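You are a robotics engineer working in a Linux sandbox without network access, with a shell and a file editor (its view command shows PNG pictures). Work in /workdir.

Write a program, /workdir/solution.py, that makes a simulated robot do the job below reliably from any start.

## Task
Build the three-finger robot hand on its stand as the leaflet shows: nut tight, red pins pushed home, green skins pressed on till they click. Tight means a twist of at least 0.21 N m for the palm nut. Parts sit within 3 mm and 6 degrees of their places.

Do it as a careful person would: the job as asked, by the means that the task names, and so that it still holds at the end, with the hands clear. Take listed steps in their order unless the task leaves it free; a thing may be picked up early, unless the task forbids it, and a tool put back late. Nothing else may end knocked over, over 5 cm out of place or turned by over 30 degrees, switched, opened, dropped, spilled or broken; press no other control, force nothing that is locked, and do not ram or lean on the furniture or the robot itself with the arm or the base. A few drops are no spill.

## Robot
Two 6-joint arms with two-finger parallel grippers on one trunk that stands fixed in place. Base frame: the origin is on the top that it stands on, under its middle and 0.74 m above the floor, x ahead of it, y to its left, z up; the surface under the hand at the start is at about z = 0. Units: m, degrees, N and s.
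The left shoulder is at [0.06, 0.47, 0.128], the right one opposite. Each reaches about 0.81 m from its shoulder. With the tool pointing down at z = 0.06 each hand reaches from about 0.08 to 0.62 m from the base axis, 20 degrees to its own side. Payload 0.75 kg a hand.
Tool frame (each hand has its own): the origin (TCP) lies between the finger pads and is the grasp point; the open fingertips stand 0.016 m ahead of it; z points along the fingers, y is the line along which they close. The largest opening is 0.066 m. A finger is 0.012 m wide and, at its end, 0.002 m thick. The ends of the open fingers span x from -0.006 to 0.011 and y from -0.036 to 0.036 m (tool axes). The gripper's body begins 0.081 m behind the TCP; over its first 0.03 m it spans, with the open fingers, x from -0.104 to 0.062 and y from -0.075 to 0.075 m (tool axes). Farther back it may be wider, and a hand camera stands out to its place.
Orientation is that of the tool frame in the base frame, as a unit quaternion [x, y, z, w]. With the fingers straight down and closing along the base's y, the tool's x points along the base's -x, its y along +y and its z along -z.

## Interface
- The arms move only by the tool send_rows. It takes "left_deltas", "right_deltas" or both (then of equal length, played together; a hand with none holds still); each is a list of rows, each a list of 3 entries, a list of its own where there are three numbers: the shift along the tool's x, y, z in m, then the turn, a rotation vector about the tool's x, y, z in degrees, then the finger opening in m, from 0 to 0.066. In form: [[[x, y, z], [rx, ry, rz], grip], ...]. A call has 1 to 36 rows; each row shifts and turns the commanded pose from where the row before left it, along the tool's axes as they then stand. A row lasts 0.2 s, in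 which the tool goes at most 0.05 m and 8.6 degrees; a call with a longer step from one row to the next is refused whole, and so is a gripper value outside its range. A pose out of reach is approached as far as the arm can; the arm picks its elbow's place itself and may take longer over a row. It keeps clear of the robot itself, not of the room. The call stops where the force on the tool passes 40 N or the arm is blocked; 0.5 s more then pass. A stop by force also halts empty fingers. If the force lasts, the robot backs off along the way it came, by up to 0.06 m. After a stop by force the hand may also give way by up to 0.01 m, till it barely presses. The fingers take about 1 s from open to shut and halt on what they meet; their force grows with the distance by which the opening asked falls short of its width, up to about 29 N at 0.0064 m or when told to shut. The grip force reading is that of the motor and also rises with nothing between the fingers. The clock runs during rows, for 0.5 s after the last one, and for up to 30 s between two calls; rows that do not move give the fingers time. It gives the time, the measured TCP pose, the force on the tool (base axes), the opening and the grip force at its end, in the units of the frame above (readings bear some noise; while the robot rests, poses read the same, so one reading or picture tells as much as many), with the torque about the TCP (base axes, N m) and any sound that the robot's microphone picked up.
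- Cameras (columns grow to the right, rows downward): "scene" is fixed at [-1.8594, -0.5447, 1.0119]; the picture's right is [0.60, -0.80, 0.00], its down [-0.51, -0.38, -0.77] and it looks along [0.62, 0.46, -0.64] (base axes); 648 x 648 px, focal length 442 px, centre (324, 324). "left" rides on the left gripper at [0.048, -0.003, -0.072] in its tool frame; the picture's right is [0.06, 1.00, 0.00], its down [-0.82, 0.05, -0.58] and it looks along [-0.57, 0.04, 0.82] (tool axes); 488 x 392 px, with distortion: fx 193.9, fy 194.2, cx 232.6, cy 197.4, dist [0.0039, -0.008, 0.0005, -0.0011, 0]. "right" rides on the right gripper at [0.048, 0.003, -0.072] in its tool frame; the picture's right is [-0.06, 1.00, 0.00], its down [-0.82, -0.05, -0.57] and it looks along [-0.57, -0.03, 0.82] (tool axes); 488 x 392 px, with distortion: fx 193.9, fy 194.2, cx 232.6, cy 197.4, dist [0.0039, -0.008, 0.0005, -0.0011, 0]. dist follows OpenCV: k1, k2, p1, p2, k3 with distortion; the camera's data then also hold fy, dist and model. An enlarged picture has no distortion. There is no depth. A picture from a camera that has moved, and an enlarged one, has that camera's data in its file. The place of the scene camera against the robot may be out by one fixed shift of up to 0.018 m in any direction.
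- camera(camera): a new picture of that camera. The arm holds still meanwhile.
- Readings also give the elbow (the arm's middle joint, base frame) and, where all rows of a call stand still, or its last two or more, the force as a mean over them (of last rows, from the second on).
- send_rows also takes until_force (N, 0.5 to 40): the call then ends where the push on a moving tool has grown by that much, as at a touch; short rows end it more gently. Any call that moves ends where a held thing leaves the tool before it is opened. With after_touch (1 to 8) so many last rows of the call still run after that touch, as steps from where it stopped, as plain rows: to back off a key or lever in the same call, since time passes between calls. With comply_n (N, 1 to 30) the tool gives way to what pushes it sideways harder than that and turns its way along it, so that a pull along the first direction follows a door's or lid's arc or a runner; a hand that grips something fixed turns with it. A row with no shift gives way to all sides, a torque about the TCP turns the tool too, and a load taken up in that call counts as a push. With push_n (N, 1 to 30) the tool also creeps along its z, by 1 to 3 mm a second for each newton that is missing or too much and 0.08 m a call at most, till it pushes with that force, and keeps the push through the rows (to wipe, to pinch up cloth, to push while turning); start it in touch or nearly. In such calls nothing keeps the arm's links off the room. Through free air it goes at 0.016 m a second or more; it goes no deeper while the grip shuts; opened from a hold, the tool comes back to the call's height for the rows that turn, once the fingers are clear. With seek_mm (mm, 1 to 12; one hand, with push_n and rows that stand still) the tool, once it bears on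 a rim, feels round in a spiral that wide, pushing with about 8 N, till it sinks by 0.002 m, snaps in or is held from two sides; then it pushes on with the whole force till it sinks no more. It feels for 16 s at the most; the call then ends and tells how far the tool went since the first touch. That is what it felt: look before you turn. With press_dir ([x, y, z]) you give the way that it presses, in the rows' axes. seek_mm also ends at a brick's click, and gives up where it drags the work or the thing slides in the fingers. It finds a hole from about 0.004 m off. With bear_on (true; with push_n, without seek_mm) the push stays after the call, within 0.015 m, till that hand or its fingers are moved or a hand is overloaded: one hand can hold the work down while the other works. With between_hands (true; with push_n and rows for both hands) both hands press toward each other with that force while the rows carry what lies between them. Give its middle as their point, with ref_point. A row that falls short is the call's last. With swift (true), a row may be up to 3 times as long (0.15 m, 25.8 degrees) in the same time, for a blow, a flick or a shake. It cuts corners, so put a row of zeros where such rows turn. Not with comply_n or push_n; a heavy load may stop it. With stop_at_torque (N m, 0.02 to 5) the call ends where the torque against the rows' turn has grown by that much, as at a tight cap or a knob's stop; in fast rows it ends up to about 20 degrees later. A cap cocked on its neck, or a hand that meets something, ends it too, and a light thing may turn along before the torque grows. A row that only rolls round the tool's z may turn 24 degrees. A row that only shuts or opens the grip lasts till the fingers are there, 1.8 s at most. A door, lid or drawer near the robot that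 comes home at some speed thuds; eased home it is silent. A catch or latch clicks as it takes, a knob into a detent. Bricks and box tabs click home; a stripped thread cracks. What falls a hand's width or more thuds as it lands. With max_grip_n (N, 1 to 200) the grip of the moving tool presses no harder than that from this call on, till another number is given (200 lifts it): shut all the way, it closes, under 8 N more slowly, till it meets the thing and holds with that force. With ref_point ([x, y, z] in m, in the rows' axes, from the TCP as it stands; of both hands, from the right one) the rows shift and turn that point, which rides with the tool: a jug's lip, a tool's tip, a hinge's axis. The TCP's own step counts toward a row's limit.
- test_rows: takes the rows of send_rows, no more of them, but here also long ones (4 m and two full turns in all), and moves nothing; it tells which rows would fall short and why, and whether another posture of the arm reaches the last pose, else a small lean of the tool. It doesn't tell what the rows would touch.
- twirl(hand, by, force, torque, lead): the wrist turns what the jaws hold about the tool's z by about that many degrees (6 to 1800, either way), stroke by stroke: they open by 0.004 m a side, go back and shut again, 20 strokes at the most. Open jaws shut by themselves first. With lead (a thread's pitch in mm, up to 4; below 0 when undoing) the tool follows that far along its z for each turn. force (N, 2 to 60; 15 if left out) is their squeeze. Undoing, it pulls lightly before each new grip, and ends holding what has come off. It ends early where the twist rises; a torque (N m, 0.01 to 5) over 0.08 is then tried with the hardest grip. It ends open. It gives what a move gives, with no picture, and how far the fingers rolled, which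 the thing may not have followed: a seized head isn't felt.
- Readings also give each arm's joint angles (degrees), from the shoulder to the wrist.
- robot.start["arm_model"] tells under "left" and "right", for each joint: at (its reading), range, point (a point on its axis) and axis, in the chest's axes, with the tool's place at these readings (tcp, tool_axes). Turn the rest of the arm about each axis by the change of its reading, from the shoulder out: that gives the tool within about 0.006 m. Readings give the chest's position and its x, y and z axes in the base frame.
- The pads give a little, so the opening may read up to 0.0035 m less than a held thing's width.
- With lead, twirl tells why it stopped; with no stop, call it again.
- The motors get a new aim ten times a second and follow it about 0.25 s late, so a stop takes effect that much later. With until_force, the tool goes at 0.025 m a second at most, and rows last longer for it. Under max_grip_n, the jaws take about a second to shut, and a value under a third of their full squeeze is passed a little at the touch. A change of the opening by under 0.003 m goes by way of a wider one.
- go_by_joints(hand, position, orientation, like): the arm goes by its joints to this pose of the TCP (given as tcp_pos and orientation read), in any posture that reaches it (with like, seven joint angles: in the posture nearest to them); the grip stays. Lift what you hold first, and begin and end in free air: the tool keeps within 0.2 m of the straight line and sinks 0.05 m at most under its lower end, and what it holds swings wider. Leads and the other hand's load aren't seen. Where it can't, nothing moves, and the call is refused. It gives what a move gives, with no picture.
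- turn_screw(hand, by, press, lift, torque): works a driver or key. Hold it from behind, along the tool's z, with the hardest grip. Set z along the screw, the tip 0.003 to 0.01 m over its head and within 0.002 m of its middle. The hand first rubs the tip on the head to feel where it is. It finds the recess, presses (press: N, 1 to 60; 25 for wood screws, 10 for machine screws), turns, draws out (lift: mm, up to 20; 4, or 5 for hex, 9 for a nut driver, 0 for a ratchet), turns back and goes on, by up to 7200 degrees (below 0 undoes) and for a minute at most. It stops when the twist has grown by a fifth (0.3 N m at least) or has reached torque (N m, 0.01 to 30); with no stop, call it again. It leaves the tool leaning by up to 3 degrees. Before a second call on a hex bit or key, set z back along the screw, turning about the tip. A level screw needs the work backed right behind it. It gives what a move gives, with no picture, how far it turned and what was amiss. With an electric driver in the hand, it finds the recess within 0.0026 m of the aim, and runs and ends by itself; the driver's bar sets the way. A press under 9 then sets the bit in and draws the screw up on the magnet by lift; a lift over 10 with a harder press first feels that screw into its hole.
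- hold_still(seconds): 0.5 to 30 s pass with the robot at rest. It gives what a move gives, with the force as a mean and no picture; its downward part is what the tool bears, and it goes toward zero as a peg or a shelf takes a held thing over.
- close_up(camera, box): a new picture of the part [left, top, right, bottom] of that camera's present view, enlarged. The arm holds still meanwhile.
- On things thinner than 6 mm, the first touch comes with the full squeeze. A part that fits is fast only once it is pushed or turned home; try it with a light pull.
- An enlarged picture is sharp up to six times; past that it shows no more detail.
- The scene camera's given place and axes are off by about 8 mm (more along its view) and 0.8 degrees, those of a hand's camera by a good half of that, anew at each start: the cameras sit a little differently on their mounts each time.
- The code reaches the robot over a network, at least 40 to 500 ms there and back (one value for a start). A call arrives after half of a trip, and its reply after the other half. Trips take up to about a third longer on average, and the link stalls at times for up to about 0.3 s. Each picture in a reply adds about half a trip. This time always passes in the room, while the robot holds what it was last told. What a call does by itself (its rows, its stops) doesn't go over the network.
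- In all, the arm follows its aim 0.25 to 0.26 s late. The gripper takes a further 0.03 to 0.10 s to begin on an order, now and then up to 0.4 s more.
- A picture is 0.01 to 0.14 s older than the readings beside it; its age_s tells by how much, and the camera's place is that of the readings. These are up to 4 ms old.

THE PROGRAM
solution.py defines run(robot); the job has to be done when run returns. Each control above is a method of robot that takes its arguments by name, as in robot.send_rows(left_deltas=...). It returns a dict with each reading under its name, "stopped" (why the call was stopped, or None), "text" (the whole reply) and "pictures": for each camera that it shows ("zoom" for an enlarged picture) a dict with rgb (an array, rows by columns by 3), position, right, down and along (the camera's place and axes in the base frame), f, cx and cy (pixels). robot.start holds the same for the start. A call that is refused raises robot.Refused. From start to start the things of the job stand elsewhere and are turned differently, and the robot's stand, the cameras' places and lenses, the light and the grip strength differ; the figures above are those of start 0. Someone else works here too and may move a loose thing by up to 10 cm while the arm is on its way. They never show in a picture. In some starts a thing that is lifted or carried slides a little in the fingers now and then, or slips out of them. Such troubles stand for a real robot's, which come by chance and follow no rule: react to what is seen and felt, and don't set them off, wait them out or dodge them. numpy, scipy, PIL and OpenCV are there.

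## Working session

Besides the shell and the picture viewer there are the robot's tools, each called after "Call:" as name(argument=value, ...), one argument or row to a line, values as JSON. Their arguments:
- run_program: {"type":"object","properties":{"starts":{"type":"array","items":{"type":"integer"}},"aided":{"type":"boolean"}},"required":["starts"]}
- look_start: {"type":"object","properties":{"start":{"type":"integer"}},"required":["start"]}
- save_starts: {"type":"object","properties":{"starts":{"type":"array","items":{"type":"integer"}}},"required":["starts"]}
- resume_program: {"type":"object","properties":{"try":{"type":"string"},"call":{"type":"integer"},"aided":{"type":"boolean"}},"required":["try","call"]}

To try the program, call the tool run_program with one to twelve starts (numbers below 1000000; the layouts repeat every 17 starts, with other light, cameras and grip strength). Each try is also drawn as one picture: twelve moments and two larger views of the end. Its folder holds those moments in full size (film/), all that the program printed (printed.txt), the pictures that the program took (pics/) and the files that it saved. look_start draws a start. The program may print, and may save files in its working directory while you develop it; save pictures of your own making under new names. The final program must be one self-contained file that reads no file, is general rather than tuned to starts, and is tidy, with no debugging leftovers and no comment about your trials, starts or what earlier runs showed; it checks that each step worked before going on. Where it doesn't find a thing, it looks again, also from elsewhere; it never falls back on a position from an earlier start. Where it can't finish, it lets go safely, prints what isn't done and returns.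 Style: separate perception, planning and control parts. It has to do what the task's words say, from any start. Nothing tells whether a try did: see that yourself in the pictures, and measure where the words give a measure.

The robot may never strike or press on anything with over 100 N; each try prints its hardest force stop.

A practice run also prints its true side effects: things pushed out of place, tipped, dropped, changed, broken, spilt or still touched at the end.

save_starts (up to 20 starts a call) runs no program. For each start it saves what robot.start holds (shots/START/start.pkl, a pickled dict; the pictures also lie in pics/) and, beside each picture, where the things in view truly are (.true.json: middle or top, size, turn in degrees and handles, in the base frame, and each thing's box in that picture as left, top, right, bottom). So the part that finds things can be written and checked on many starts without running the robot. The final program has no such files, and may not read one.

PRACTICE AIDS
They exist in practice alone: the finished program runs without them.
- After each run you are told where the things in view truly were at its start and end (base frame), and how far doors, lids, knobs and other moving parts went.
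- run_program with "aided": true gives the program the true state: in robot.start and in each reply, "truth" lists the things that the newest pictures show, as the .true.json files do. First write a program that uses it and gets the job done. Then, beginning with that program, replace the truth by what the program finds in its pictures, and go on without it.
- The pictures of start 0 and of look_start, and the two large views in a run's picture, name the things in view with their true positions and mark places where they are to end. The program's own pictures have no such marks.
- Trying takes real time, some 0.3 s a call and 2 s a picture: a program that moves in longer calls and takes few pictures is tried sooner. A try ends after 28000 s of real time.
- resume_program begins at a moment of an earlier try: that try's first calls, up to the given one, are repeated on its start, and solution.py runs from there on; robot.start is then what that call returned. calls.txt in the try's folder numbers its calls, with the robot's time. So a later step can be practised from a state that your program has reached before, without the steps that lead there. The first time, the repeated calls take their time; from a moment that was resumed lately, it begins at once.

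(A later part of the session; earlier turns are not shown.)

```bash
cd /workdir && cat src/c_vision.py src/d_eye.py
```

```text
# ======================================================================================
# Perception: pictures and fitting shapes to them
# ======================================================================================

class Picture:
    """One undistorted picture of a hand camera."""

    def __init__(self, data):
        rgb = np.ascontiguousarray(data["rgb"])
        self.f = float(data["f"])
        self.centre = np.array([data["cx"], data["cy"]], float) - 0.5
        if data.get("dist") is not None:
            lens = np.array([[self.f, 0, self.centre[0]], [0, data.get("fy", self.f), self.centre[1]], [0, 0, 1]])
            ideal = np.array([[self.f, 0, self.centre[0]], [0, self.f, self.centre[1]], [0, 0, 1]])
            maps = cv2.initUndistortRectifyMap(lens, np.array(data["dist"], float), None, ideal, rgb.shape[1::-1], cv2.CV_32F)
            rgb = cv2.remap(rgb, *maps, cv2.INTER_CUBIC, borderMode=cv2.BORDER_REPLICATE)
        self.rgb = rgb
        self.size = np.array(rgb.shape[1::-1])
        self.tones = cv2.GaussianBlur(np.sqrt(rgb.astype(np.float32) + 12) * 16, (0, 0), 0.7)
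        self.grain = max(float(np.median(np.linalg.norm(np.diff(self.tones, axis=1), axis=2))), 0.25)

    def project(self, points):
        return self.centre + self.f * points[..., :2] / np.maximum(points[..., 2:], 1.0)

    def rays(self, pixels):
        pixels = (np.asarray(pixels, float) - self.centre) / self.f
        return np.concatenate([pixels, np.ones_like(pixels[..., :1])], axis=-1)

    def holds(self, pixels, margin=3):
        return ((pixels > margin) & (pixels < self.size - 1 - margin)).all(axis=-1)

    def sample(self, image, pixels):
        pixels = np.asarray(pixels, np.float32)
        return cv2.remap(image, pixels[..., 0], pixels[..., 1], cv2.INTER_LINEAR, borderMode=cv2.BORDER_REPLICATE)

    def contrast(self, pixels, normals, reach):
        """How strong an edge lies across each normal, in grains, at whole pixels up to the reach."""
        steps = np.arange(-reach - 1, reach + 2)
        line = pixels[:, None] + normals[:, None] * steps[None, :, None]
        along = (normals[:, ::-1] * (1, -1))[:, None]
        tones = sum(self.sample(self.tones, line + along * side) for side in (-1.5, 0, 1.5)) / 3
        return np.linalg.norm(tones[:, 2:] - tones[:, :-2], axis=2) / (2 * self.grain)

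    def crossings(self, pixels, normals, reach):
        """The edges along each normal: their distances and how far each can be trusted."""
        strength = self.contrast(pixels, normals, reach + 1)
        before, here, after = strength[:, :-2], strength[:, 1:-1], strength[:, 2:]
        peak = (here >= before) & (here > after)
        distance = np.arange(-reach, reach + 1) + 0.5 * (before - after) / np.minimum(before - 2 * here + after, -1e-6)
        trust = np.clip((here - 1.0) / 2.5, 0, 1) * np.sqrt(here / np.maximum(here.max(1, keepdims=True), 1e-6))
        return distance, np.where(peak, trust, 0)


def visible_edges(shape, pose, blockers=()):
    """Edge points and tangents of the posed shape that the camera sees, in the shape's frame."""
    points, tangents = shape.edges(inverse(pose)[:3, 3])
    seen = carry(pose, points)
    keep = (seen[:, 2] > 15) & (np.abs(seen[:, :2]) < 1.4 * seen[:, 2:]).all(1)
    for other, other_pose in blockers:
        back = inverse(other_pose)
        keep[keep] = ~other.hides(carry(back, seen[keep]), back[:3, 3], grown=0.4)
    return points[keep], tangents[keep]


def edges_in(picture, pose, points, tangents):
    """Those edge points that lie in the picture, with their pixels and normals there."""
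    seen = carry(pose, points)
    pixels = picture.project(seen)
    along = picture.project(seen + 0.1 * tangents @ pose[:3, :3].T) - pixels
    keep = picture.holds(pixels) & (np.linalg.norm(along, axis=1) > 0.012 * picture.f / seen[:, 2])
    return points[keep], pixels[keep], unit(along[keep])[:, ::-1] * (1, -1)


class Fit:
    """A shape's pose in the camera's frame, with the share of its edges that the pictures bear out."""

    def __init__(self, pose, score=0.0, count=0, doubt=None):
        self.pose, self.score, self.count, self.doubt = pose, score, count, doubt


def fit_shape(shape, guess, pictures, leeway, about=None, blockers=(), reaches=(8, 4, 2, 2), start=None):
    """Moves a shape onto the edges in pictures that were all taken from one place.

    leeway: how far the guess may be out, along and about the axes of the frame `about`.
    """
    about = guess if about is None else about
    local = inverse(about) @ guess
    state = np.zeros(6) if start is None else offset_of(inverse(about) @ start @ inverse(local))
    stiffness = np.diag(1 / np.square(np.asarray(leeway, float)))
    pose = about @ frame(state[:3], state[3:]) @ local
    found = Fit(pose)
    for reach in reaches:
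        edges = visible_edges(shape, pose, blockers)
        sets = []
        for picture in pictures:
            points, pixels, normals = edges_in(picture, pose, *edges)
            if len(points):
                sets.append((picture, points, pixels, normals, *picture.crossings(pixels, normals, reach)))
        if sum(len(entry[1]) for entry in sets) < 12:
            return Fit(pose)
        for width in np.linspace(0.6, 0.35, 4) * reach:
            system, pull, agreed = stiffness.copy(), -stiffness @ state, []
            for picture, points, pixels, normals, distance, trust in sets:
                seen = carry(pose, points)
                errors = distance - ((picture.project(seen) - pixels) * normals).sum(1)[:, None]
                weights = trust * np.exp(-0.5 * np.square(errors / width))
                best = (np.arange(len(points)), weights.argmax(1))
                error, weight = errors[best], weights[best] / (2.0 * width) ** 2
                slope = np.c_[normals, -(normals * seen[:, :2]).sum(1) / seen[:, 2]] * picture.f / seen[:, 2:]
                slope, arm = slope @ about[:3, :3], carry(inverse(about), seen) - state[:3]
                jacobian = np.c_[slope, np.radians(np.cross(arm, slope))]
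                system += jacobian.T @ (jacobian * weight[:, None])
                pull += jacobian.T @ (weight * error)
                agreed.append(np.minimum(2 * trust[best], 1) * (np.abs(error) < 1.0))
            state = state + np.linalg.solve(system, pull)
            pose = about @ frame(state[:3], state[3:]) @ local
        agreed = np.concatenate(agreed)
        found = Fit(pose, agreed.mean(), len(agreed), np.linalg.inv(system))
    return found


def slide_onto(shape, guess, picture, reach, blockers=(), tries=3):
    """Poses at which the shape, slid across the picture by up to reach pixels, lies best on its edges."""
    points, pixels, normals = edges_in(picture, guess, *visible_edges(shape, guess, blockers))
    if len(points) < 12:
        return [guess]
    every = max(1, len(points) // 400)
    pixels, normals = pixels[::every], normals[::every]
    span = int(reach * 1.42) + 2
    strength = np.clip((picture.contrast(pixels, normals, span) - 1.0) / 4, 0, 1).astype(np.float32)
    strength = cv2.GaussianBlur(strength, (7, 1), 1.5)
    grid = np.stack(np.meshgrid(*[np.arange(-reach, reach + 1)] * 2), axis=-1)
    index = np.rint(grid.reshape(-1, 2) @ normals.T).astype(int) + span
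    votes = strength[np.arange(len(pixels)), index].mean(1).reshape(grid.shape[:2]).astype(np.float32)
    peaks = np.argwhere(votes >= cv2.dilate(votes, np.ones((7, 7))))
    peaks = sorted(peaks, key=lambda peak: -votes[tuple(peak)])[:tries]
    depth = carry(guess, points)[:, 2].mean()
    return [shift(*(grid[tuple(peak)] * depth / picture.f)) @ guess for peak in peaks
            if votes[tuple(peak)] > 0.7 * votes[tuple(peaks[0])]]


def edge_maps(picture, slack):
    """For eight directions, how near each pixel lies to an edge that runs across that direction."""
    dx, dy = (cv2.Sobel(picture.tones, cv2.CV_32F, *order, scale=0.125) for order in ((1, 0), (0, 1)))
    xx, xy, yy = (dx * dx).sum(2), (dx * dy).sum(2), (dy * dy).sum(2)
    direction = 0.5 * np.arctan2(2 * xy, xx - yy)
    strength = np.clip((np.sqrt(xx + yy) / picture.grain - 1.0) / 4, 0, 1)
    disc = cv2.getStructuringElement(cv2.MORPH_ELLIPSE, (2 * slack - 1, 2 * slack - 1))
    maps = []
    for angle in np.arange(8) * np.pi / 8:
        aligned = strength * np.clip((np.cos(2 * (direction - angle)) - 0.6) / 0.25, 0, 1)
        near = cv2.GaussianBlur(cv2.dilate(aligned.astype(np.float32), disc), (0, 0), 0.6 * slack)
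        maps.append(np.pad(near - 0.7 * cv2.blur(near, (12 * slack + 1,) * 2), 1))
    return np.array(maps)


def scan_for(shape, poses, camera, picture, reach, blockers=(), slack=3, tries=5):
    """The best places for a shape that rests in one of these poses, slid over the bench by up to reach."""
    maps, back, found = edge_maps(picture, slack), inverse(camera), []
    step = slack * carry(back, poses[0][:3, 3])[2] / picture.f
    line = np.arange(-int(reach / step), int(reach / step) + 1) * step
    slides = np.stack(np.meshgrid(line, line, [0.0]), axis=-1).reshape(-1, 3)
    free = np.ones(maps.shape[1:], bool)
    pixels = np.stack(np.meshgrid(*[np.arange(2, n, 4) for n in picture.size]), axis=-1)
    rays, drop = picture.rays(pixels).reshape(-1, 3), camera[2, 3] - carry(poses[0], shape.corners())[:, 2].min() - 5
    ground = rays * (drop / np.maximum(-rays @ camera[2, :3], 0.1))[:, None]
    for other, other_pose in blockers:
        hidden = other.hides(carry(inverse(other_pose), ground), inverse(other_pose)[:3, 3], grown=1.0)
        free &= cv2.resize(hidden.reshape(pixels.shape[:2]).astype(np.uint8), free.shape[::-1]) == 0
    maps = maps * free
    for pose in poses:
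        points, tangents = shape.edges(inverse(back @ pose)[:3, 3])
        every = max(1, len(points) // (250 if len(poses) < 20 else 70))
        seen, tangents = carry(back @ pose, points[::every]), tangents[::every] @ (back @ pose)[:3, :3].T
        along = picture.project(seen + 0.1 * tangents) - picture.project(seen)
        sector = np.rint(np.arctan2(-along[:, 0], along[:, 1]) * 8 / np.pi).astype(int) % 8
        moved = seen.astype(np.float32) + (slides @ back[:3, :3].T).astype(np.float32)[:, None]
        pixels = np.clip(picture.project(moved) + 1.5, 0, picture.size + 1).astype(int)
        votes = maps[sector, pixels[..., 1], pixels[..., 0]].mean(1).reshape(len(line), -1)
        peaks = np.flatnonzero(votes >= cv2.dilate(votes, np.ones((5, 5))))
        found += [(votes.flat[peak], shift(*slides[peak]) @ pose) for peak in peaks[np.argsort(-votes.flat[peaks])[:tries]]]
    found.sort(key=lambda entry: -entry[0])
    return [pose for _, pose in found[:tries]]


def find_mount(picture, gap, nominal):
    """Where the camera truly sits on the hand, from the outlines of the dark fingers in its picture."""
    outlines, tool = make_finger_outlines(gap), inverse(nominal)
    points, pixels, normals = edges_in(picture, tool, *visible_edges(outlines, tool))
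    inside = np.c_[np.full(len(points), 1.0), np.sign(points[:, 1]) * (gap / 2 + 6), np.zeros(len(points))]
    normals *= np.sign(((pixels - picture.project(carry(tool, inside))) * normals).sum(1, keepdims=True))
    shifts = np.stack(np.meshgrid(*[np.arange(-n, n + 0.1, 1.0) for n in (9, 9, 18)]), axis=-1).reshape(-1, 3)
    pixels = picture.project(carry(tool, points)[None] + shifts[:, None])
    light = np.log(cv2.GaussianBlur(picture.rgb.astype(np.float32).mean(2), (0, 0), 1.0) + 10)
    step = picture.sample(light, pixels + 2 * normals) - picture.sample(light, pixels - 2 * normals)
    guess = shift(*shifts[np.clip(step, -0.3, 1.0).mean(1).argmax()]) @ tool
    found = fit_shape(outlines, guess, [picture], (3, 3, 3, 0.3, 0.3, 0.3), reaches=(3, 2, 2))
    return inverse(found.pose), found.score


# ======================================================================================
# Perception: where the hand truly is, and where things are against it
# ======================================================================================

class Calibration:
    """A Kalman filter over the joints' offsets, the fingers' place on the wrist and one landmark's pose."""

    LANDMARK = slice(12, 18)

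    def __init__(self, linkage):
        self.linkage = linkage
        self.state = np.zeros(18)
        self.doubt = np.diag(np.square([0.5, 0.7, 1.0, 2.5, 2.5, 2.5, 1.5, 1.5, 1.5, 0.6, 0.6, 0.6] + [1.0] * 6))
        self.anchor, self.joints = np.eye(4), None

    def tool(self, joints, state=None):
        state = self.state if state is None else state
        return self.linkage.pose(joints + state[:6]) @ frame(state[6:9], state[9:12])

    def joints_for(self, goal, near=None):
        goal = goal @ inverse(frame(self.state[6:9], self.state[9:12]))
        joints = self.linkage.posture(goal) if near is None else self.linkage.solve(goal, near + self.state[:6])
        return None if joints is None else joints - self.state[:6]

    def landmark(self, state=None):
        state = self.state if state is None else state
        return self.anchor @ frame(state[12:15], state[15:18])

    def adopt(self, pose):
        """Begins with a new landmark, of which it is known only that it rests level on the bench."""
        self.anchor, self.joints = shift(*pose[:2, 3]) @ spin(z=heading(pose)), None
        self.state[self.LANDMARK] = self.doubt[self.LANDMARK] = self.doubt[:, self.LANDMARK] = 0
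        self.doubt[self.LANDMARK, self.LANDMARK] = np.diag(np.square([50, 50, 1.2, 0.2, 0.2, 20]))

    def learn(self, joints, mount, fit):
        """Takes in a sighting of the landmark, unless it shows that the landmark has been moved."""
        def misfit(state):
            return offset_of(inverse(self.landmark(state)) @ self.tool(joints, state) @ mount @ fit.pose)

        if self.joints is not None:
            travel = np.linalg.norm(joints - self.joints)
            drift = np.array([0.1, 0.1, 0.1, 0.02, 0.02, 0.04]) * np.sqrt(0.5 + travel / 4)
            self.doubt[self.LANDMARK, self.LANDMARK] += np.diag(np.square(drift))
        self.joints, prior = joints, self.state.copy()
        noise = fit.doubt + np.diag(np.square([0.12, 0.12, 0.15, 0.06, 0.06, 0.06]))
        for _ in range(3):
            error = misfit(self.state)
            slope = np.array([misfit(self.state + 1e-3 * axis) - error for axis in np.eye(18)]).T / 1e-3
            error, weights = error + slope @ (prior - self.state), np.linalg.inv(slope @ self.doubt @ slope.T + noise)
            gain = self.doubt @ slope.T @ weights
            self.state = prior - gain @ error
        self.surprise = error @ weights @ error
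        if self.surprise > 150:
            self.state = prior
            return False
        self.doubt -= gain @ slope @ self.doubt
        self.doubt = (self.doubt + self.doubt.T) / 2
        return True


class Eye:
    """The camera of one hand."""

    def __init__(self, robot, arm):
        self.robot, self.arm = robot, arm
        data = robot.start["pictures"][arm.side]
        nominal = np.eye(4)
        nominal[:3, :3] = Rotation.from_matrix(np.array([data["right"], data["down"], data["along"]]).T).as_matrix()
        nominal[:3, 3] = np.array(data["position"]) * 1000
        self.lens = Picture(data)
        self.mount, self.mount_score = find_mount(self.lens, arm.gap, inverse(arm.pose) @ nominal)

    @property
    def pose(self):
        return self.arm.pose @ self.mount

    def fingers(self):
        return make_fingers(self.arm.gap), inverse(self.mount)

    def take(self, points, margin=6.0, detail=12.0):
        """An enlarged picture round these points of the camera's frame."""
        size = self.lens.size
        pixels = np.clip(self.lens.project(points), 0, size)
        scale = self.lens.f / np.median(points[:, 2])
        low, high = pixels.min(0) - margin * scale, pixels.max(0) + margin * scale
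        span = size * np.clip(max(*((high - low) / size), scale / detail), 1 / 6, 1)
        corner = np.clip((low + high - span) / 2, 0, size - span)
        box = [int(round(value)) for value in (*corner, *(corner + span))]
        return Picture(self.robot.close_up(camera=self.arm.side, box=box)["pictures"]["zoom"])

    def overview(self, shape, pose, reach):
        """A picture of all the places to which a shape may have slid from this pose."""
        corners = np.array([(x, y, 0) for x in (-reach, reach) for y in (-reach, reach)])
        points = (carry(pose, shape.corners())[::20, None] + corners).reshape(-1, 3)
        return self.take(carry(inverse(self.pose), points))

    def search(self, shape, poses, reach, blockers=()):
        """Finds a landmark anywhere within reach of the first pose; blockers are in the camera's frame."""
        picture, back = self.overview(shape, poses[0], reach), inverse(self.pose)
        fits = [fit_shape(shape, back @ pose, [picture], (20, 20, 10, 3, 3, 6), blockers=blockers, reaches=(10, 7, 5, 3, 2))
                for pose in scan_for(shape, poses, self.pose, picture, reach, blockers)]
        return max(fits, key=lambda fit: fit.score * np.sqrt(fit.count))

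    def spot(self, shape, poses, reach, blockers):
        """Finds a loose part in one of these poses, anywhere within reach, by a close look at the likeliest places."""
        back, best = inverse(self.pose), Fit(poses[0])
        found = scan_for(shape, poses, self.pose, self.overview(shape, poses[0], reach), reach, blockers, 2, 200)
        middles = np.array([shape.middle(pose)[:2, 3] for pose in found])
        left = np.ones(len(found), bool)
        for _ in range(4):
            near = left & (np.linalg.norm(middles - middles[left.argmax()], axis=1) < 14)
            guesses, left = [found[i] for i in np.flatnonzero(near)[:8]], left & ~near
            picture = self.take(carry(back @ guesses[0], shape.corners()), 12, shape.detail)
            fits = [fit_shape(shape, back @ pose, [picture], (6, 6, 5, 3, 3, 8), back @ shape.middle(pose), blockers,
                              (12, 8, 5, 3, 2)) for pose in guesses]
            best = max([best] + [fit for fit in fits if fit.count > 20], key=lambda fit: fit.score)
            if best.score > 0.75 or not left.any():
                break
        return best

    def sight(self, shape, pose, leeway, blockers=(), reach=12.0, about=None, guesses=(), lowest=-np.inf):
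        """Fits a shape that is expected at this pose in the camera's frame or at other guesses, give or take reach.

        lowest: how far along its own z it can at the least be from that pose.
        """
        points = carry(pose, visible_edges(shape, pose, blockers)[0])
        points = points[self.lens.holds(self.lens.project(points))]
        if len(points) < 12:
            return Fit(pose)
        picture = self.take(points, max(reach / 2, 3), shape.detail)
        pixels = int(reach * picture.f / np.median(points[:, 2]))
        fits = [fit_shape(shape, pose, [picture], leeway, about, blockers, (9, 6, 4, 2, 2), start)
                for guess in (pose, *guesses) for start in slide_onto(shape, guess, picture, pixels, blockers)]
        fits = [fit for fit in fits if (inverse(pose) @ fit.pose)[2, 3] > lowest]
        return max(fits, key=lambda fit: fit.score, default=Fit(pose))
```

```bash
cd /workdir && cat src/d_plan.py src/e_control.py
```

```text
# ======================================================================================
# Planning: grasps and ways
# ======================================================================================

PIN_SHORT = 8.0     # how far short of home a pin is let go, to be pushed the rest of the way
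SPARE = 11.0        # how much wider than a part the fingers open to take it


def pointing_down(yaw, pitch=0.0):
    """The tool's turn when its camera faces this way and its fingers lean that far the same way."""
    return spin(z=yaw) @ spin(y=180 - pitch)


def raised(pose, height):
    return shift(z=height) @ pose


class Approach:
    """The straight way along which one point of the hand comes to its goal; the axis points back from there."""

    def __init__(self, tool, point, axis=(0, 0, 1)):
        self.tool, self.point, self.axis = tool, np.asarray(point, float), np.asarray(axis, float)

    def at(self, gap):
        return shift(*self.axis * gap) @ self.tool

    def miss(self, pose):
        """How far the point still has to go with the hand in this pose, and how far it is beside the way."""
        miss = carry(pose, self.point) - carry(self.tool, self.point)
        return miss @ self.axis, np.linalg.norm(np.cross(miss, self.axis))

    def aside(self, step):
        """One of the ways on a spiral round this one, turned a little as well."""
        goal, size = carry(self.tool, self.point), np.sqrt(step)
        across = carry(frame(turn=137.5 * step * self.axis), unit(np.cross(self.axis, (1, 1, 1))))
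        moved = frame(goal + 0.25 * size * across, 0.22 * size * np.sin(2 * step) * self.axis)
        return Approach(moved @ shift(*-goal) @ self.tool, self.point, self.axis)


def mast_room(tool):
    """How far the gripper's body stays from the mast."""
    return MAST.clearance(carry(tool, BODY))


def base_room(arm, tool, gap):
    """How far the fingers stay from the base of their own arm."""
    points = carry(tool, finger_points(gap))
    return np.maximum(np.linalg.norm(points[:, :2] - arm.linkage.points[0, :2], axis=1) - 110, points[:, 2] - 88).min()


def route(start, goal, height, roll):
    """Positions of the tool, a row each, and the share of its turn: up, round the mast and down."""
    ends = np.array([start[:3, 3], goal[:3, 3]])
    radii, angles = np.linalg.norm(ends[:, :2], axis=1), np.arctan2(ends[:, 1], ends[:, 0])
    wide = roll > 30 or abs(angles[1] - angles[0]) > 0.6
    swing = np.maximum(radii, 165 if wide else 0)
    heights = np.maximum(ends[:, 2], height)
    stops = np.array([(radii[0], angles[0], ends[0, 2], 0), (radii[0], angles[0], heights[0], 0),
                      (swing[0], angles[0], heights[0], 0), (swing[1], angles[1], heights[1], 1),
                      (radii[1], angles[1], heights[1], 1), (radii[1], angles[1], ends[1, 2], 1)])
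    rows = []
    for one, other in zip(stops, stops[1:]):
        change = np.abs(other - one)
        length = np.linalg.norm(change[:3] * (1, swing.max(), 1))
        count = int(np.ceil(max(length / 22, change[3] * roll / 5.5) - 1e-6))
        shares = np.arange(1, count + 1) / max(count, 1)
        for radius, angle, z, share in one + (shares - np.sin(2 * np.pi * shares) / 20)[:, None] * (other - one):
            rows.append(((radius * np.cos(angle), radius * np.sin(angle), z), share))
    return rows or [(ends[1], 1.0)]


def strain(arm, tool, gap=40.0):
    """How awkward a pose of the tool is for the arm: 0 when easy, above 100 when it cannot be had."""
    joints = arm.calibration.joints_for(tool)
    if joints is None:
        return 1000.0
    room, stretch, mast = arm.linkage.room(joints), arm.linkage.stretch(joints), mast_room(tool)
    base = min(base_room(arm, pose, gap) for pose in (tool, arm.linkage.pose(joints)))
    bend, floor = joints[4], carry(tool, BODY)[:, 2].min()
    barred = room < 4 or stretch > 0.985 or mast < 3 or base < 1 or bend < 15 or floor < 14
    return (100.0 * barred + max(0, 20 - room) / 4 + max(0, stretch - 0.89) * 70 + max(0, 25 - mast) / 4
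            + max(0, 10 - base) / 1.5 + max(0, 30 - bend) / 5 + max(0, 25 - floor) / 5)


def crowding(tool, gap, things):
    """How near the hand in this pose comes to the points of other things: 0 when it is well clear."""
    room = make_hand(round(gap)).clearance(carry(inverse(tool), things))
    return 2 * max(0, 2 - room) + 8 * max(0, -1 - room)


def viewpoint(arm, target, distance, aside=0.0):
    """A pose from which the camera sees the target clear of the fingers."""
    shoulder = arm.linkage.points[0]
    ahead = np.degrees(np.arctan2(*(target - shoulder)[1::-1]))
    poses = [(pitch / 10 + abs(turn) / 30, shift(*target) @ pointing_down(ahead + aside + turn, pitch) @ shift(-28, 0, 72 - distance))
             for pitch in (0, 10, 20, 30, 40) for turn in range(-100, 101, 25)]
    return min(poses, key=lambda entry: entry[0] + strain(arm, entry[1]))[1]


def has_toppled(kind, resting):
    return kind is not PIN and lean(resting) > 45


def grasps(kind, resting):
    """The ways to hold a part, as (cost, the tool's pose in the part's frame, the width between the fingers)."""
    if kind is PIN:
        head = inverse(resting) @ shift(*carry(resting, (0, 0, 7))) @ spin(z=heading(resting @ spin(y=90)))
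        ways = ((0, 0, 18), (0.5, 0, 14), (2, 0, 10), (3, 180, -16), (3.5, 180, -12), (5, 180, -8))
        return [(cost + roll ** 2 / 120, head @ spin(x=roll) @ shift(z=abs(roll) / 20 - 3) @ pointing_down(yaw, pitch)
                 @ shift(-PAD, 0, -TIPS), kind.width) for roll in (0, 10, -10, 16, -16, 22, -22) for cost, yaw, pitch in ways]
    across, depth = 0.0 if kind is NUT else PAD, 0.0
    if has_toppled(kind, resting):      # the hand leans one way to take it, and the other way to stand it up
        up, across, depth = np.degrees(np.arctan2(resting[2, 1], resting[2, 0])), PAD, 4.0
        up = 90 * round(up / 90) if kind.turns else up
        ways = [(abs(tilt - 40) / 10, up + 90 + 90 * sense, sense * (lean(resting) - tilt))
                for tilt in range(20, 60, 5) for sense in (1, -1)]
    elif kind is COVER:                 # with one window straight ahead, the camera sees through all three
        ways = [(abs(pitch) / 4 + yaw % 120 / 6, yaw, pitch) for yaw in range(0, 360, 60) for pitch in (0, 7, -7, 14, -14)]
    else:
        pitches = (0,) if kind is NUT else (0, 10, -10, 20, -20, 30)
        ways = [(abs(pitch) / 8, yaw, pitch) for yaw in range(0, 360, 90 if kind.turns else 30) for pitch in pitches]
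    return [(cost, shift(z=kind.tips + depth) @ pointing_down(yaw, pitch) @ shift(-across, 0, depth - TIPS),
             21.85 if kind in (KNUCKLE, LINK) and yaw % 180 else kind.width) for cost, yaw, pitch in ways]


def seatings(kind, seat, held):
    """The poses in which a part that is held so may go onto its seat."""
    if kind is PIN:
        up, level = -held[2, :3], seat[2, :3]
        upright = np.degrees(np.arctan2(level[1], level[0]) - np.arctan2(up[1], up[0]))
        return [seat @ spin(z=upright + turn) for turn in range(-40, 41, 5)]
    return [seat @ spin(z=turn) for turn in kind.turns or range(0, 360, 15)]


def hovering(kind, seat, skyline):
    """Where a part waits, clear of all that is built, before it goes onto its seat."""
    if kind is PIN:
        return raised(seat @ shift(z=kind.plunge + 9), 25)
    return raised(seat, max(skyline + 10 - seat[2, 3] - kind.foot, kind.plunge + 15))


def best_seating(arm, kind, seat, built, skyline, held):
    """Of those poses, the easiest for the arm, with its cost."""
    fingers = finger_points(kind.width + kind.release - 1, 4)

    def cost(pose):
        tool = pose @ inverse(held)
        room = built.clearance(carry(pose @ shift(z=PIN_SHORT * (kind is PIN)) @ inverse(held), fingers))
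        reach = max(strain(arm, tool), strain(arm, hovering(kind, pose, skyline) @ inverse(held)))
        return reach + 2 * max(0, (1 if kind is COVER else 5) - room) + abs(wrap(heading(tool) - 180)) / 120 + (180 - lean(tool)) / 40

    return min(((cost(pose), pose) for pose in seatings(kind, seat, held)), key=lambda entry: entry[0])


def best_setting_down(arm, kind, slot, things, held):
    """Of the poses in which a held part can be set down in its slot, the easiest for the arm, with its cost."""
    def cost(pose):
        tool = pose @ inverse(held)
        reach = max(strain(arm, raised(tool, height)) for height in (0, 45))
        return reach + crowding(tool, kind.width + kind.release, things) + abs(wrap(heading(tool) - 180)) / 120

    return min(((cost(pose), pose) for pose in seatings(kind, slot, held)), key=lambda entry: entry[0])


def choose_grasp(arm, part, resting, things, onward):
    """The grasp that suits the place where the part rests and, by the cost that onward gives, the next one."""
    options, best, least = [], None, 100
    for cost, grasp, width in grasps(part.kind, resting):
        tool = resting @ grasp
        cost += max(strain(arm, raised(tool, height), width + SPARE) for height in (0, 60))
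        cost += crowding(tool, width + SPARE, things) + abs(wrap(heading(tool) - 180)) / 180
        cost += 3 * sum(np.abs(turn_of(inverse(other) @ grasp)).max() < 3 for other in part.tried)
        options.append((cost, grasp, width))
    for cost, grasp, width in sorted(options, key=lambda entry: entry[0]):
        if cost < least:
            cost += onward(inverse(grasp))[0]
            if cost < least:
                best, least = (grasp, width), cost
    if best is None:
        raise Trouble("no grasp is within reach")
    return best


def stroke_ends(arm):
    """How far the hand can turn back and on about its own axis, clear of the mast and of the joint's ends."""
    def free(angle):
        return abs(arm.joints[5] + angle * arm.linkage.handedness) < 165 and mast_room(arm.pose @ spin(z=angle)) > 10

    back = on = 0
    while free(back - 5):
        back -= 5
    while free(on + 5):
        on += 5
    return back, on


# ======================================================================================
# Control: one arm with its soft, sticky joints
# ======================================================================================

OPEN = 66.0
STIFFNESS = np.array([43, 265, 227, 78, 37, 10.4])      # of the joints, in N m a radian


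class Trouble(Exception):
    """A step did not work."""


class Linkage:
    """The kinematics of one arm, in the terms of its own readings."""

    def __init__(self, start, side):
        model = start["arm_model"][side]
        self.used = [i for i, axis in enumerate(model["axis"]) if np.linalg.norm(axis) > 0.5]
        chest = np.eye(4)
        chest[:3, :3], chest[:3, 3] = np.array(start["chest axes"]).T, np.array(start["chest position"]) * 1000
        self.home = np.array(model["at"])[self.used]
        self.limits = np.array(model["range"])[self.used]
        self.points = carry(chest, np.array(model["point"])[self.used] * 1000)
        self.axes = unit(np.array(model["axis"])[self.used] @ chest[:3, :3].T)
        self.tool = chest @ frame(np.array(model["tcp"]) * 1000,
                                  Rotation.from_matrix(np.array(model["tool_axes"]).T).as_rotvec(degrees=True))
        self.handedness = np.sign(self.axes[5] @ self.tool[:3, 2])

    def _chain(self, joints):
        pose, points, axes = np.eye(4), [], []
        for point, axis, angle in zip(self.points, self.axes, joints - self.home):
            points.append(carry(pose, point))
            axes.append(pose[:3, :3] @ axis)
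            step = frame(turn=axis * angle)
            step[:3, 3] = point - step[:3, :3] @ point
            pose = pose @ step
        return pose @ self.tool, np.array(points), np.array(axes)

    def pose(self, joints):
        return self._chain(joints)[0]

    def jacobian(self, joints):
        pose, points, axes = self._chain(joints)
        return np.vstack([np.radians(np.cross(axes, pose[:3, 3] - points)).T, axes.T])

    def solve(self, goal, near):
        """The joint angles for a pose, found from a posture near it."""
        joints = np.array(near, float)
        for _ in range(60):
            pose, points, axes = self._chain(joints)
            error = np.r_[goal[:3, 3] - pose[:3, 3], turn_of(goal @ inverse(pose))]
            if np.abs(error).max() < 1e-4:
                return joints
            jacobian = np.vstack([np.radians(np.cross(axes, pose[:3, 3] - points)).T, axes.T])
            step = np.linalg.solve(jacobian.T @ jacobian + 1e-4 * np.eye(6), jacobian.T @ error)
            joints += step * min(1.0, 20 / np.abs(step).max())
        return None

    def posture(self, goal):
        """The elbow-up joint angles for a pose that points roughly down, or None."""
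        sense = self.axes[0, 2]
        azimuth = np.degrees(np.arctan2(*(goal[:2, 3] - self.points[0, :2])[::-1]))
        joints = np.array([sense * azimuth, 0, 100, 0, 80, 0.0])
        upright = self.pose(joints)
        joints[5] = self.handedness * heading(inverse(upright) @ goal)
        joints = self.solve(goal, joints)
        return None if joints is None else wrap(joints)

    def stretch(self, joints):
        """The distance from shoulder to wrist, as a share of the longest."""
        shoulder, elbow, _, wrist = self._chain(joints)[1][1:5]
        return np.linalg.norm(wrist - shoulder) / (np.linalg.norm(elbow - shoulder) + np.linalg.norm(wrist - elbow))

    def drawn_in(self, pose):
        """The pose itself, or else leaning outward as far as it takes for the wrist to be within reach."""
        shoulder, elbow, _, wrist = self.points[1:5]
        longest = np.linalg.norm(elbow - shoulder) + np.linalg.norm(wrist - elbow)
        wrist, pose = carry(inverse(self.tool), wrist), pose.copy()
        step = frame(turn=0.25 * unit(np.cross(pose[:3, 3] - shoulder, (0, 0, 1))))[:3, :3]
        for _ in range(160):
            if np.linalg.norm(carry(pose, wrist) - shoulder) < 0.986 * longest:
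                break
            pose[:3, :3] = step @ pose[:3, :3]
        return pose

    def reach(self, joints):
        """How far out from the shoulder the wrist is."""
        points = self._chain(joints)[1]
        return np.linalg.norm((points[4] - points[1])[:2])

    def room(self, joints):
        """How far the posture stays from the nearest end stop."""
        if joints is None:
            return -180.0
        return np.minimum(joints - self.limits[:, 0], self.limits[:, 1] - joints).min()


class Friction:
    """How far each joint's command has to lead it before it breaks loose; learnt from where moves end."""

    def __init__(self, linkage):
        self.linkage = linkage
        self.scale = np.ones(6)
        self.doubt = np.tile(np.diag([0.2 ** 2, 0.2 ** 2]), (6, 1, 1))      # of each joint's command and scale

    def sag(self, joints):
        """The lead that makes up for the arm's weight."""
        return np.array([0, (105 - self.linkage.reach(joints)) / 290, -0.37, 0, 0, 0])

    def band(self, joints):
        return self.scale * (0.15, 0.3 + self.linkage.reach(joints) / 555, 0.42, 0.1, 0.2, 0.18)

    def lose_track(self):
        self.doubt[:, 0, 1] = self.doubt[:, 1, 0] = 0
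        self.doubt[:, 0, 0] = 0.3 ** 2

    def learn(self, joints, travel, way, lead):
        """After a free move that pulled joints this way with this lead: how far the command is out."""
        usual, error = self.band(joints) / self.scale, np.zeros(6)
        scatter = np.square(np.linalg.pinv(self.linkage.jacobian(joints))) @ np.square([0.55] * 3 + [0.1] * 3)
        self.doubt += np.diag([0.02 + 0.002 * travel, 0.005 + 0.0003 * travel]) ** 2
        for j in np.flatnonzero(way):
            slope = np.array([1.0, way[j] * usual[j]])
            gain = self.doubt[j] @ slope / (slope @ self.doubt[j] @ slope + scatter[j] + 0.06 ** 2)
            error[j], growth = gain * (lead[j] - way[j] * usual[j] * self.scale[j])
            self.scale[j] = np.clip(self.scale[j] + growth, 0.5, 2.0)
            self.doubt[j] -= np.outer(gain, slope @ self.doubt[j])
        return error


class Arm:
    """Moves one hand. Its poses are true ones: the readings mended by the calibration."""

    def __init__(self, robot, side):
        self.robot, self.side = robot, side
        self.linkage = Linkage(robot.start, side)
        self.calibration = Calibration(self.linkage)
        self.friction = Friction(self.linkage)
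        self.heard = []
        self.read(robot.start)
        self.command = self.joints + 0.75 * self.friction.sag(self.joints)
        self.opening = min(self.gap, OPEN)

    def read(self, reply):
        self.reply = reply
        pose = np.eye(4)
        pose[:3, :3] = Rotation.from_quat(reply[self.side + "_orientation"]).as_matrix()
        pose[:3, 3] = np.array(reply[self.side + "_tcp_pos"]) * 1000
        rough = np.array(reply[self.side + "_joint angles"])[self.linkage.used]
        exact = self.linkage.solve(pose, rough)
        self.joints = rough if exact is None else exact
        self.gap = reply[self.side + "_finger_gap"] * 1000
        self.force = np.array(reply[self.side + "_force"])
        self.heard += [reply["heard"]] if reply.get("heard") else []
        self.twist = np.array(reply[self.side + "_torque"]) @ pose[:3, 2]
        return reply

    @property
    def pose(self):
        return self.calibration.tool(self.joints)

    def send(self, commands, **options):
        """Plays commanded postures, a row each, from the command that stands."""
        poses = [self.linkage.pose(joints) for joints in [self.command] + list(commands)]
        steps = []
        for one, other in zip(poses, poses[1:]):
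            step = offset_of(inverse(one) @ other)
            count = int(max(np.linalg.norm(step[:3]) / 45, np.linalg.norm(step[3:]) / 8)) + 1
            stops = [frame(share * step[:3], share * step[3:]) for share in np.linspace(0, 1, count + 1)]
            steps += [offset_of(inverse(last) @ stop).round(5) for last, stop in zip(stops, stops[1:])]
        return self.send_steps(steps, commands[-1], **options)

    def send_steps(self, steps, command, **options):
        """Plays steps of the tool that lead to this commanded posture; tells whether all of them ran."""
        rows = [[(step[:3] / 1000).tolist(), step[3:].tolist(), self.opening / 1000] for step in steps]
        for first in range(0, len(rows), 36):
            try:
                reply = self.read(self.robot.send_rows(**{self.side + "_deltas": rows[first:first + 36]}, **options))
            except self.robot.Refused as refusal:
                raise Trouble(f"a move was refused: {refusal}")
            if reply["stopped"]:
                self.start_afresh()
                return False
        self.command = command
        return True

    def start_afresh(self):
        """After a stop the robot takes the pose that it has as its command."""
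        self.command = self.joints.copy()
        self.friction.lose_track()

    def relax(self):
        """Takes off whatever force the command still puts on the hand."""
        slack = self.joints + self.friction.sag(self.joints)
        if (np.abs(self.command - slack) > self.friction.band(self.joints) + 0.2).any():
            self.send([slack] * 3)

    def grip(self, opening):
        self.opening = float(np.clip(opening, 0, OPEN))
        self.send([self.command])

    def play(self, path, free=True, ease=True, load=np.zeros(6)):
        """Follows postures with the command leading by the friction; with ease it ends with the joints slack."""
        friction, before = self.friction, self.joints
        last, way, commands = before, np.zeros(6), []
        for row, joints in enumerate(path, 1):
            moving = np.abs(joints - last) > 0.06
            way, last = np.where(moving, np.sign(joints - last), way), np.where(moving, joints, last)
            commands.append(joints + friction.sag(joints) + way * friction.band(joints) + load * row / len(path))
        pace = np.abs(path[-1] - ([before] * 3 + list(path))[-4]).max()
        slack = [path[-1] + friction.sag(path[-1])] * ease
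        if not self.send(commands + commands[-1:] * int(np.clip(2 + pace / 1.5, 2, 7)) + slack):
            raise Trouble(f"a move was stopped: {self.reply['stopped']}")
        if free:
            if np.abs(path[-1] - self.joints).max() > 4:
                self.start_afresh()
                raise Trouble("a move fell short")
            moved = self.joints - before
            slid = (np.abs(moved) > 0.3) | (way * (path[-1] - self.joints) > 0.3)
            lead = commands[-1] - self.joints - friction.sag(self.joints)
            self.command = self.command - friction.learn(self.joints, np.abs(moved).max(), way * slid, lead)

    def posture_for(self, pose, near):
        joints = self.calibration.joints_for(self.linkage.drawn_in(pose), near)
        if self.linkage.room(joints) < 1:
            raise Trouble("a pose is out of the arm's reach")
        return joints

    def path_through(self, poses, speed):
        """Postures, a row each, along straight lines through these poses."""
        path, pose = [self.joints], self.pose
        for goal in poses:
            step = offset_of(inverse(pose) @ goal)
            count = int(max(np.linalg.norm(step[:3]) / (0.2 * speed), np.linalg.norm(step[3:]) / 6)) + 1
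            for share in np.arange(1, count + 1) / count:
                path.append(self.posture_for(pose @ frame(share * step[:3], share * step[3:]), path[-1]))
            pose = goal
        return path[1:]

    def move(self, *poses, speed=80.0, **options):
        self.play(self.path_through(poses, speed), **options)

    def travel(self, goal, height):
        """Goes to a distant pose, at this height at least and round the mast."""
        end, path = self.posture_for(goal, None), []
        for position, share in route(self.pose, goal, height, np.abs(end - self.joints)[3:].max()):
            joints = self.joints + share * (end - self.joints)
            pose = self.calibration.tool(joints)
            pose[:3, 3] = position
            path.append(self.posture_for(pose, joints))
        self.play(path)

    def roll(self, angle, pace, rest=2, **options):
        """Turns the last joint alone, clockwise as the tool points, by this many degrees a row."""
        count, command = max(1, int(np.ceil(abs(angle) / pace))), self.command.copy()
        command[5] += angle * self.linkage.handedness
        return self.send_steps(np.outer([angle / count] * count + [0.0] * rest, np.eye(6)[5]), command, **options)

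    # ---- along an approach; a gap is what is left of it ----

    def left_of(self, way):
        return way.miss(self.pose)[0]

    def settle(self, way, gap, within, **options):
        """Nudges the hand till it is at this gap and that near the way, asking less each time."""
        for slack in np.linspace(1, 3, 11):
            along, beside = way.miss(self.pose)
            if beside < within * slack and abs(along - gap) < 1.2 * slack:
                break
            self.move(way.at(gap), speed=40, **options)

    def lower(self, way, goal):
        """Goes on in short steps, and so with a light force, as long as the hand follows; gives the gap."""
        aimed = gap = self.left_of(way)
        while aimed > goal and gap < aimed + 2.3:
            aimed = max(gap - 7, goal)
            self.move(way.at(aimed), speed=12, free=False, ease=False)
            gap = self.left_of(way)
        return gap

    def peck(self, way, rim, steps):
        """Starts what is held into a hole whose rim is at this gap; on the rim it lifts and tries a little aside.

        Gives the way on which it went in, or None.
        """
        for step in steps:
            beside = way.aside(step)
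            self.settle(beside, rim + 3, 0.7)
            if self.lower(beside, max(rim - 10, 0)) < 0.8 * rim - 1:
                return beside
            self.move(Approach(self.pose, way.point, way.axis).at(rim + 3 - self.left_of(way)), speed=30, free=False)
        return None

    def press(self, way, goal, force):
        """Goes on towards this gap and presses with a force, which stays on; gives the gap."""
        jacobian = self.linkage.jacobian(self.joints)
        levers = np.degrees(jacobian[:3].T) + np.cross(jacobian[3:].T, self.pose[:3, :3] @ way.point)
        load = np.degrees(levers @ way.axis * -force / 1000 / STIFFNESS)
        path = self.path_through([way.at(goal)], 15)
        self.play(path + path[-1:] * (4 - len(path)), free=False, ease=False, load=load)
        return self.left_of(way)
```

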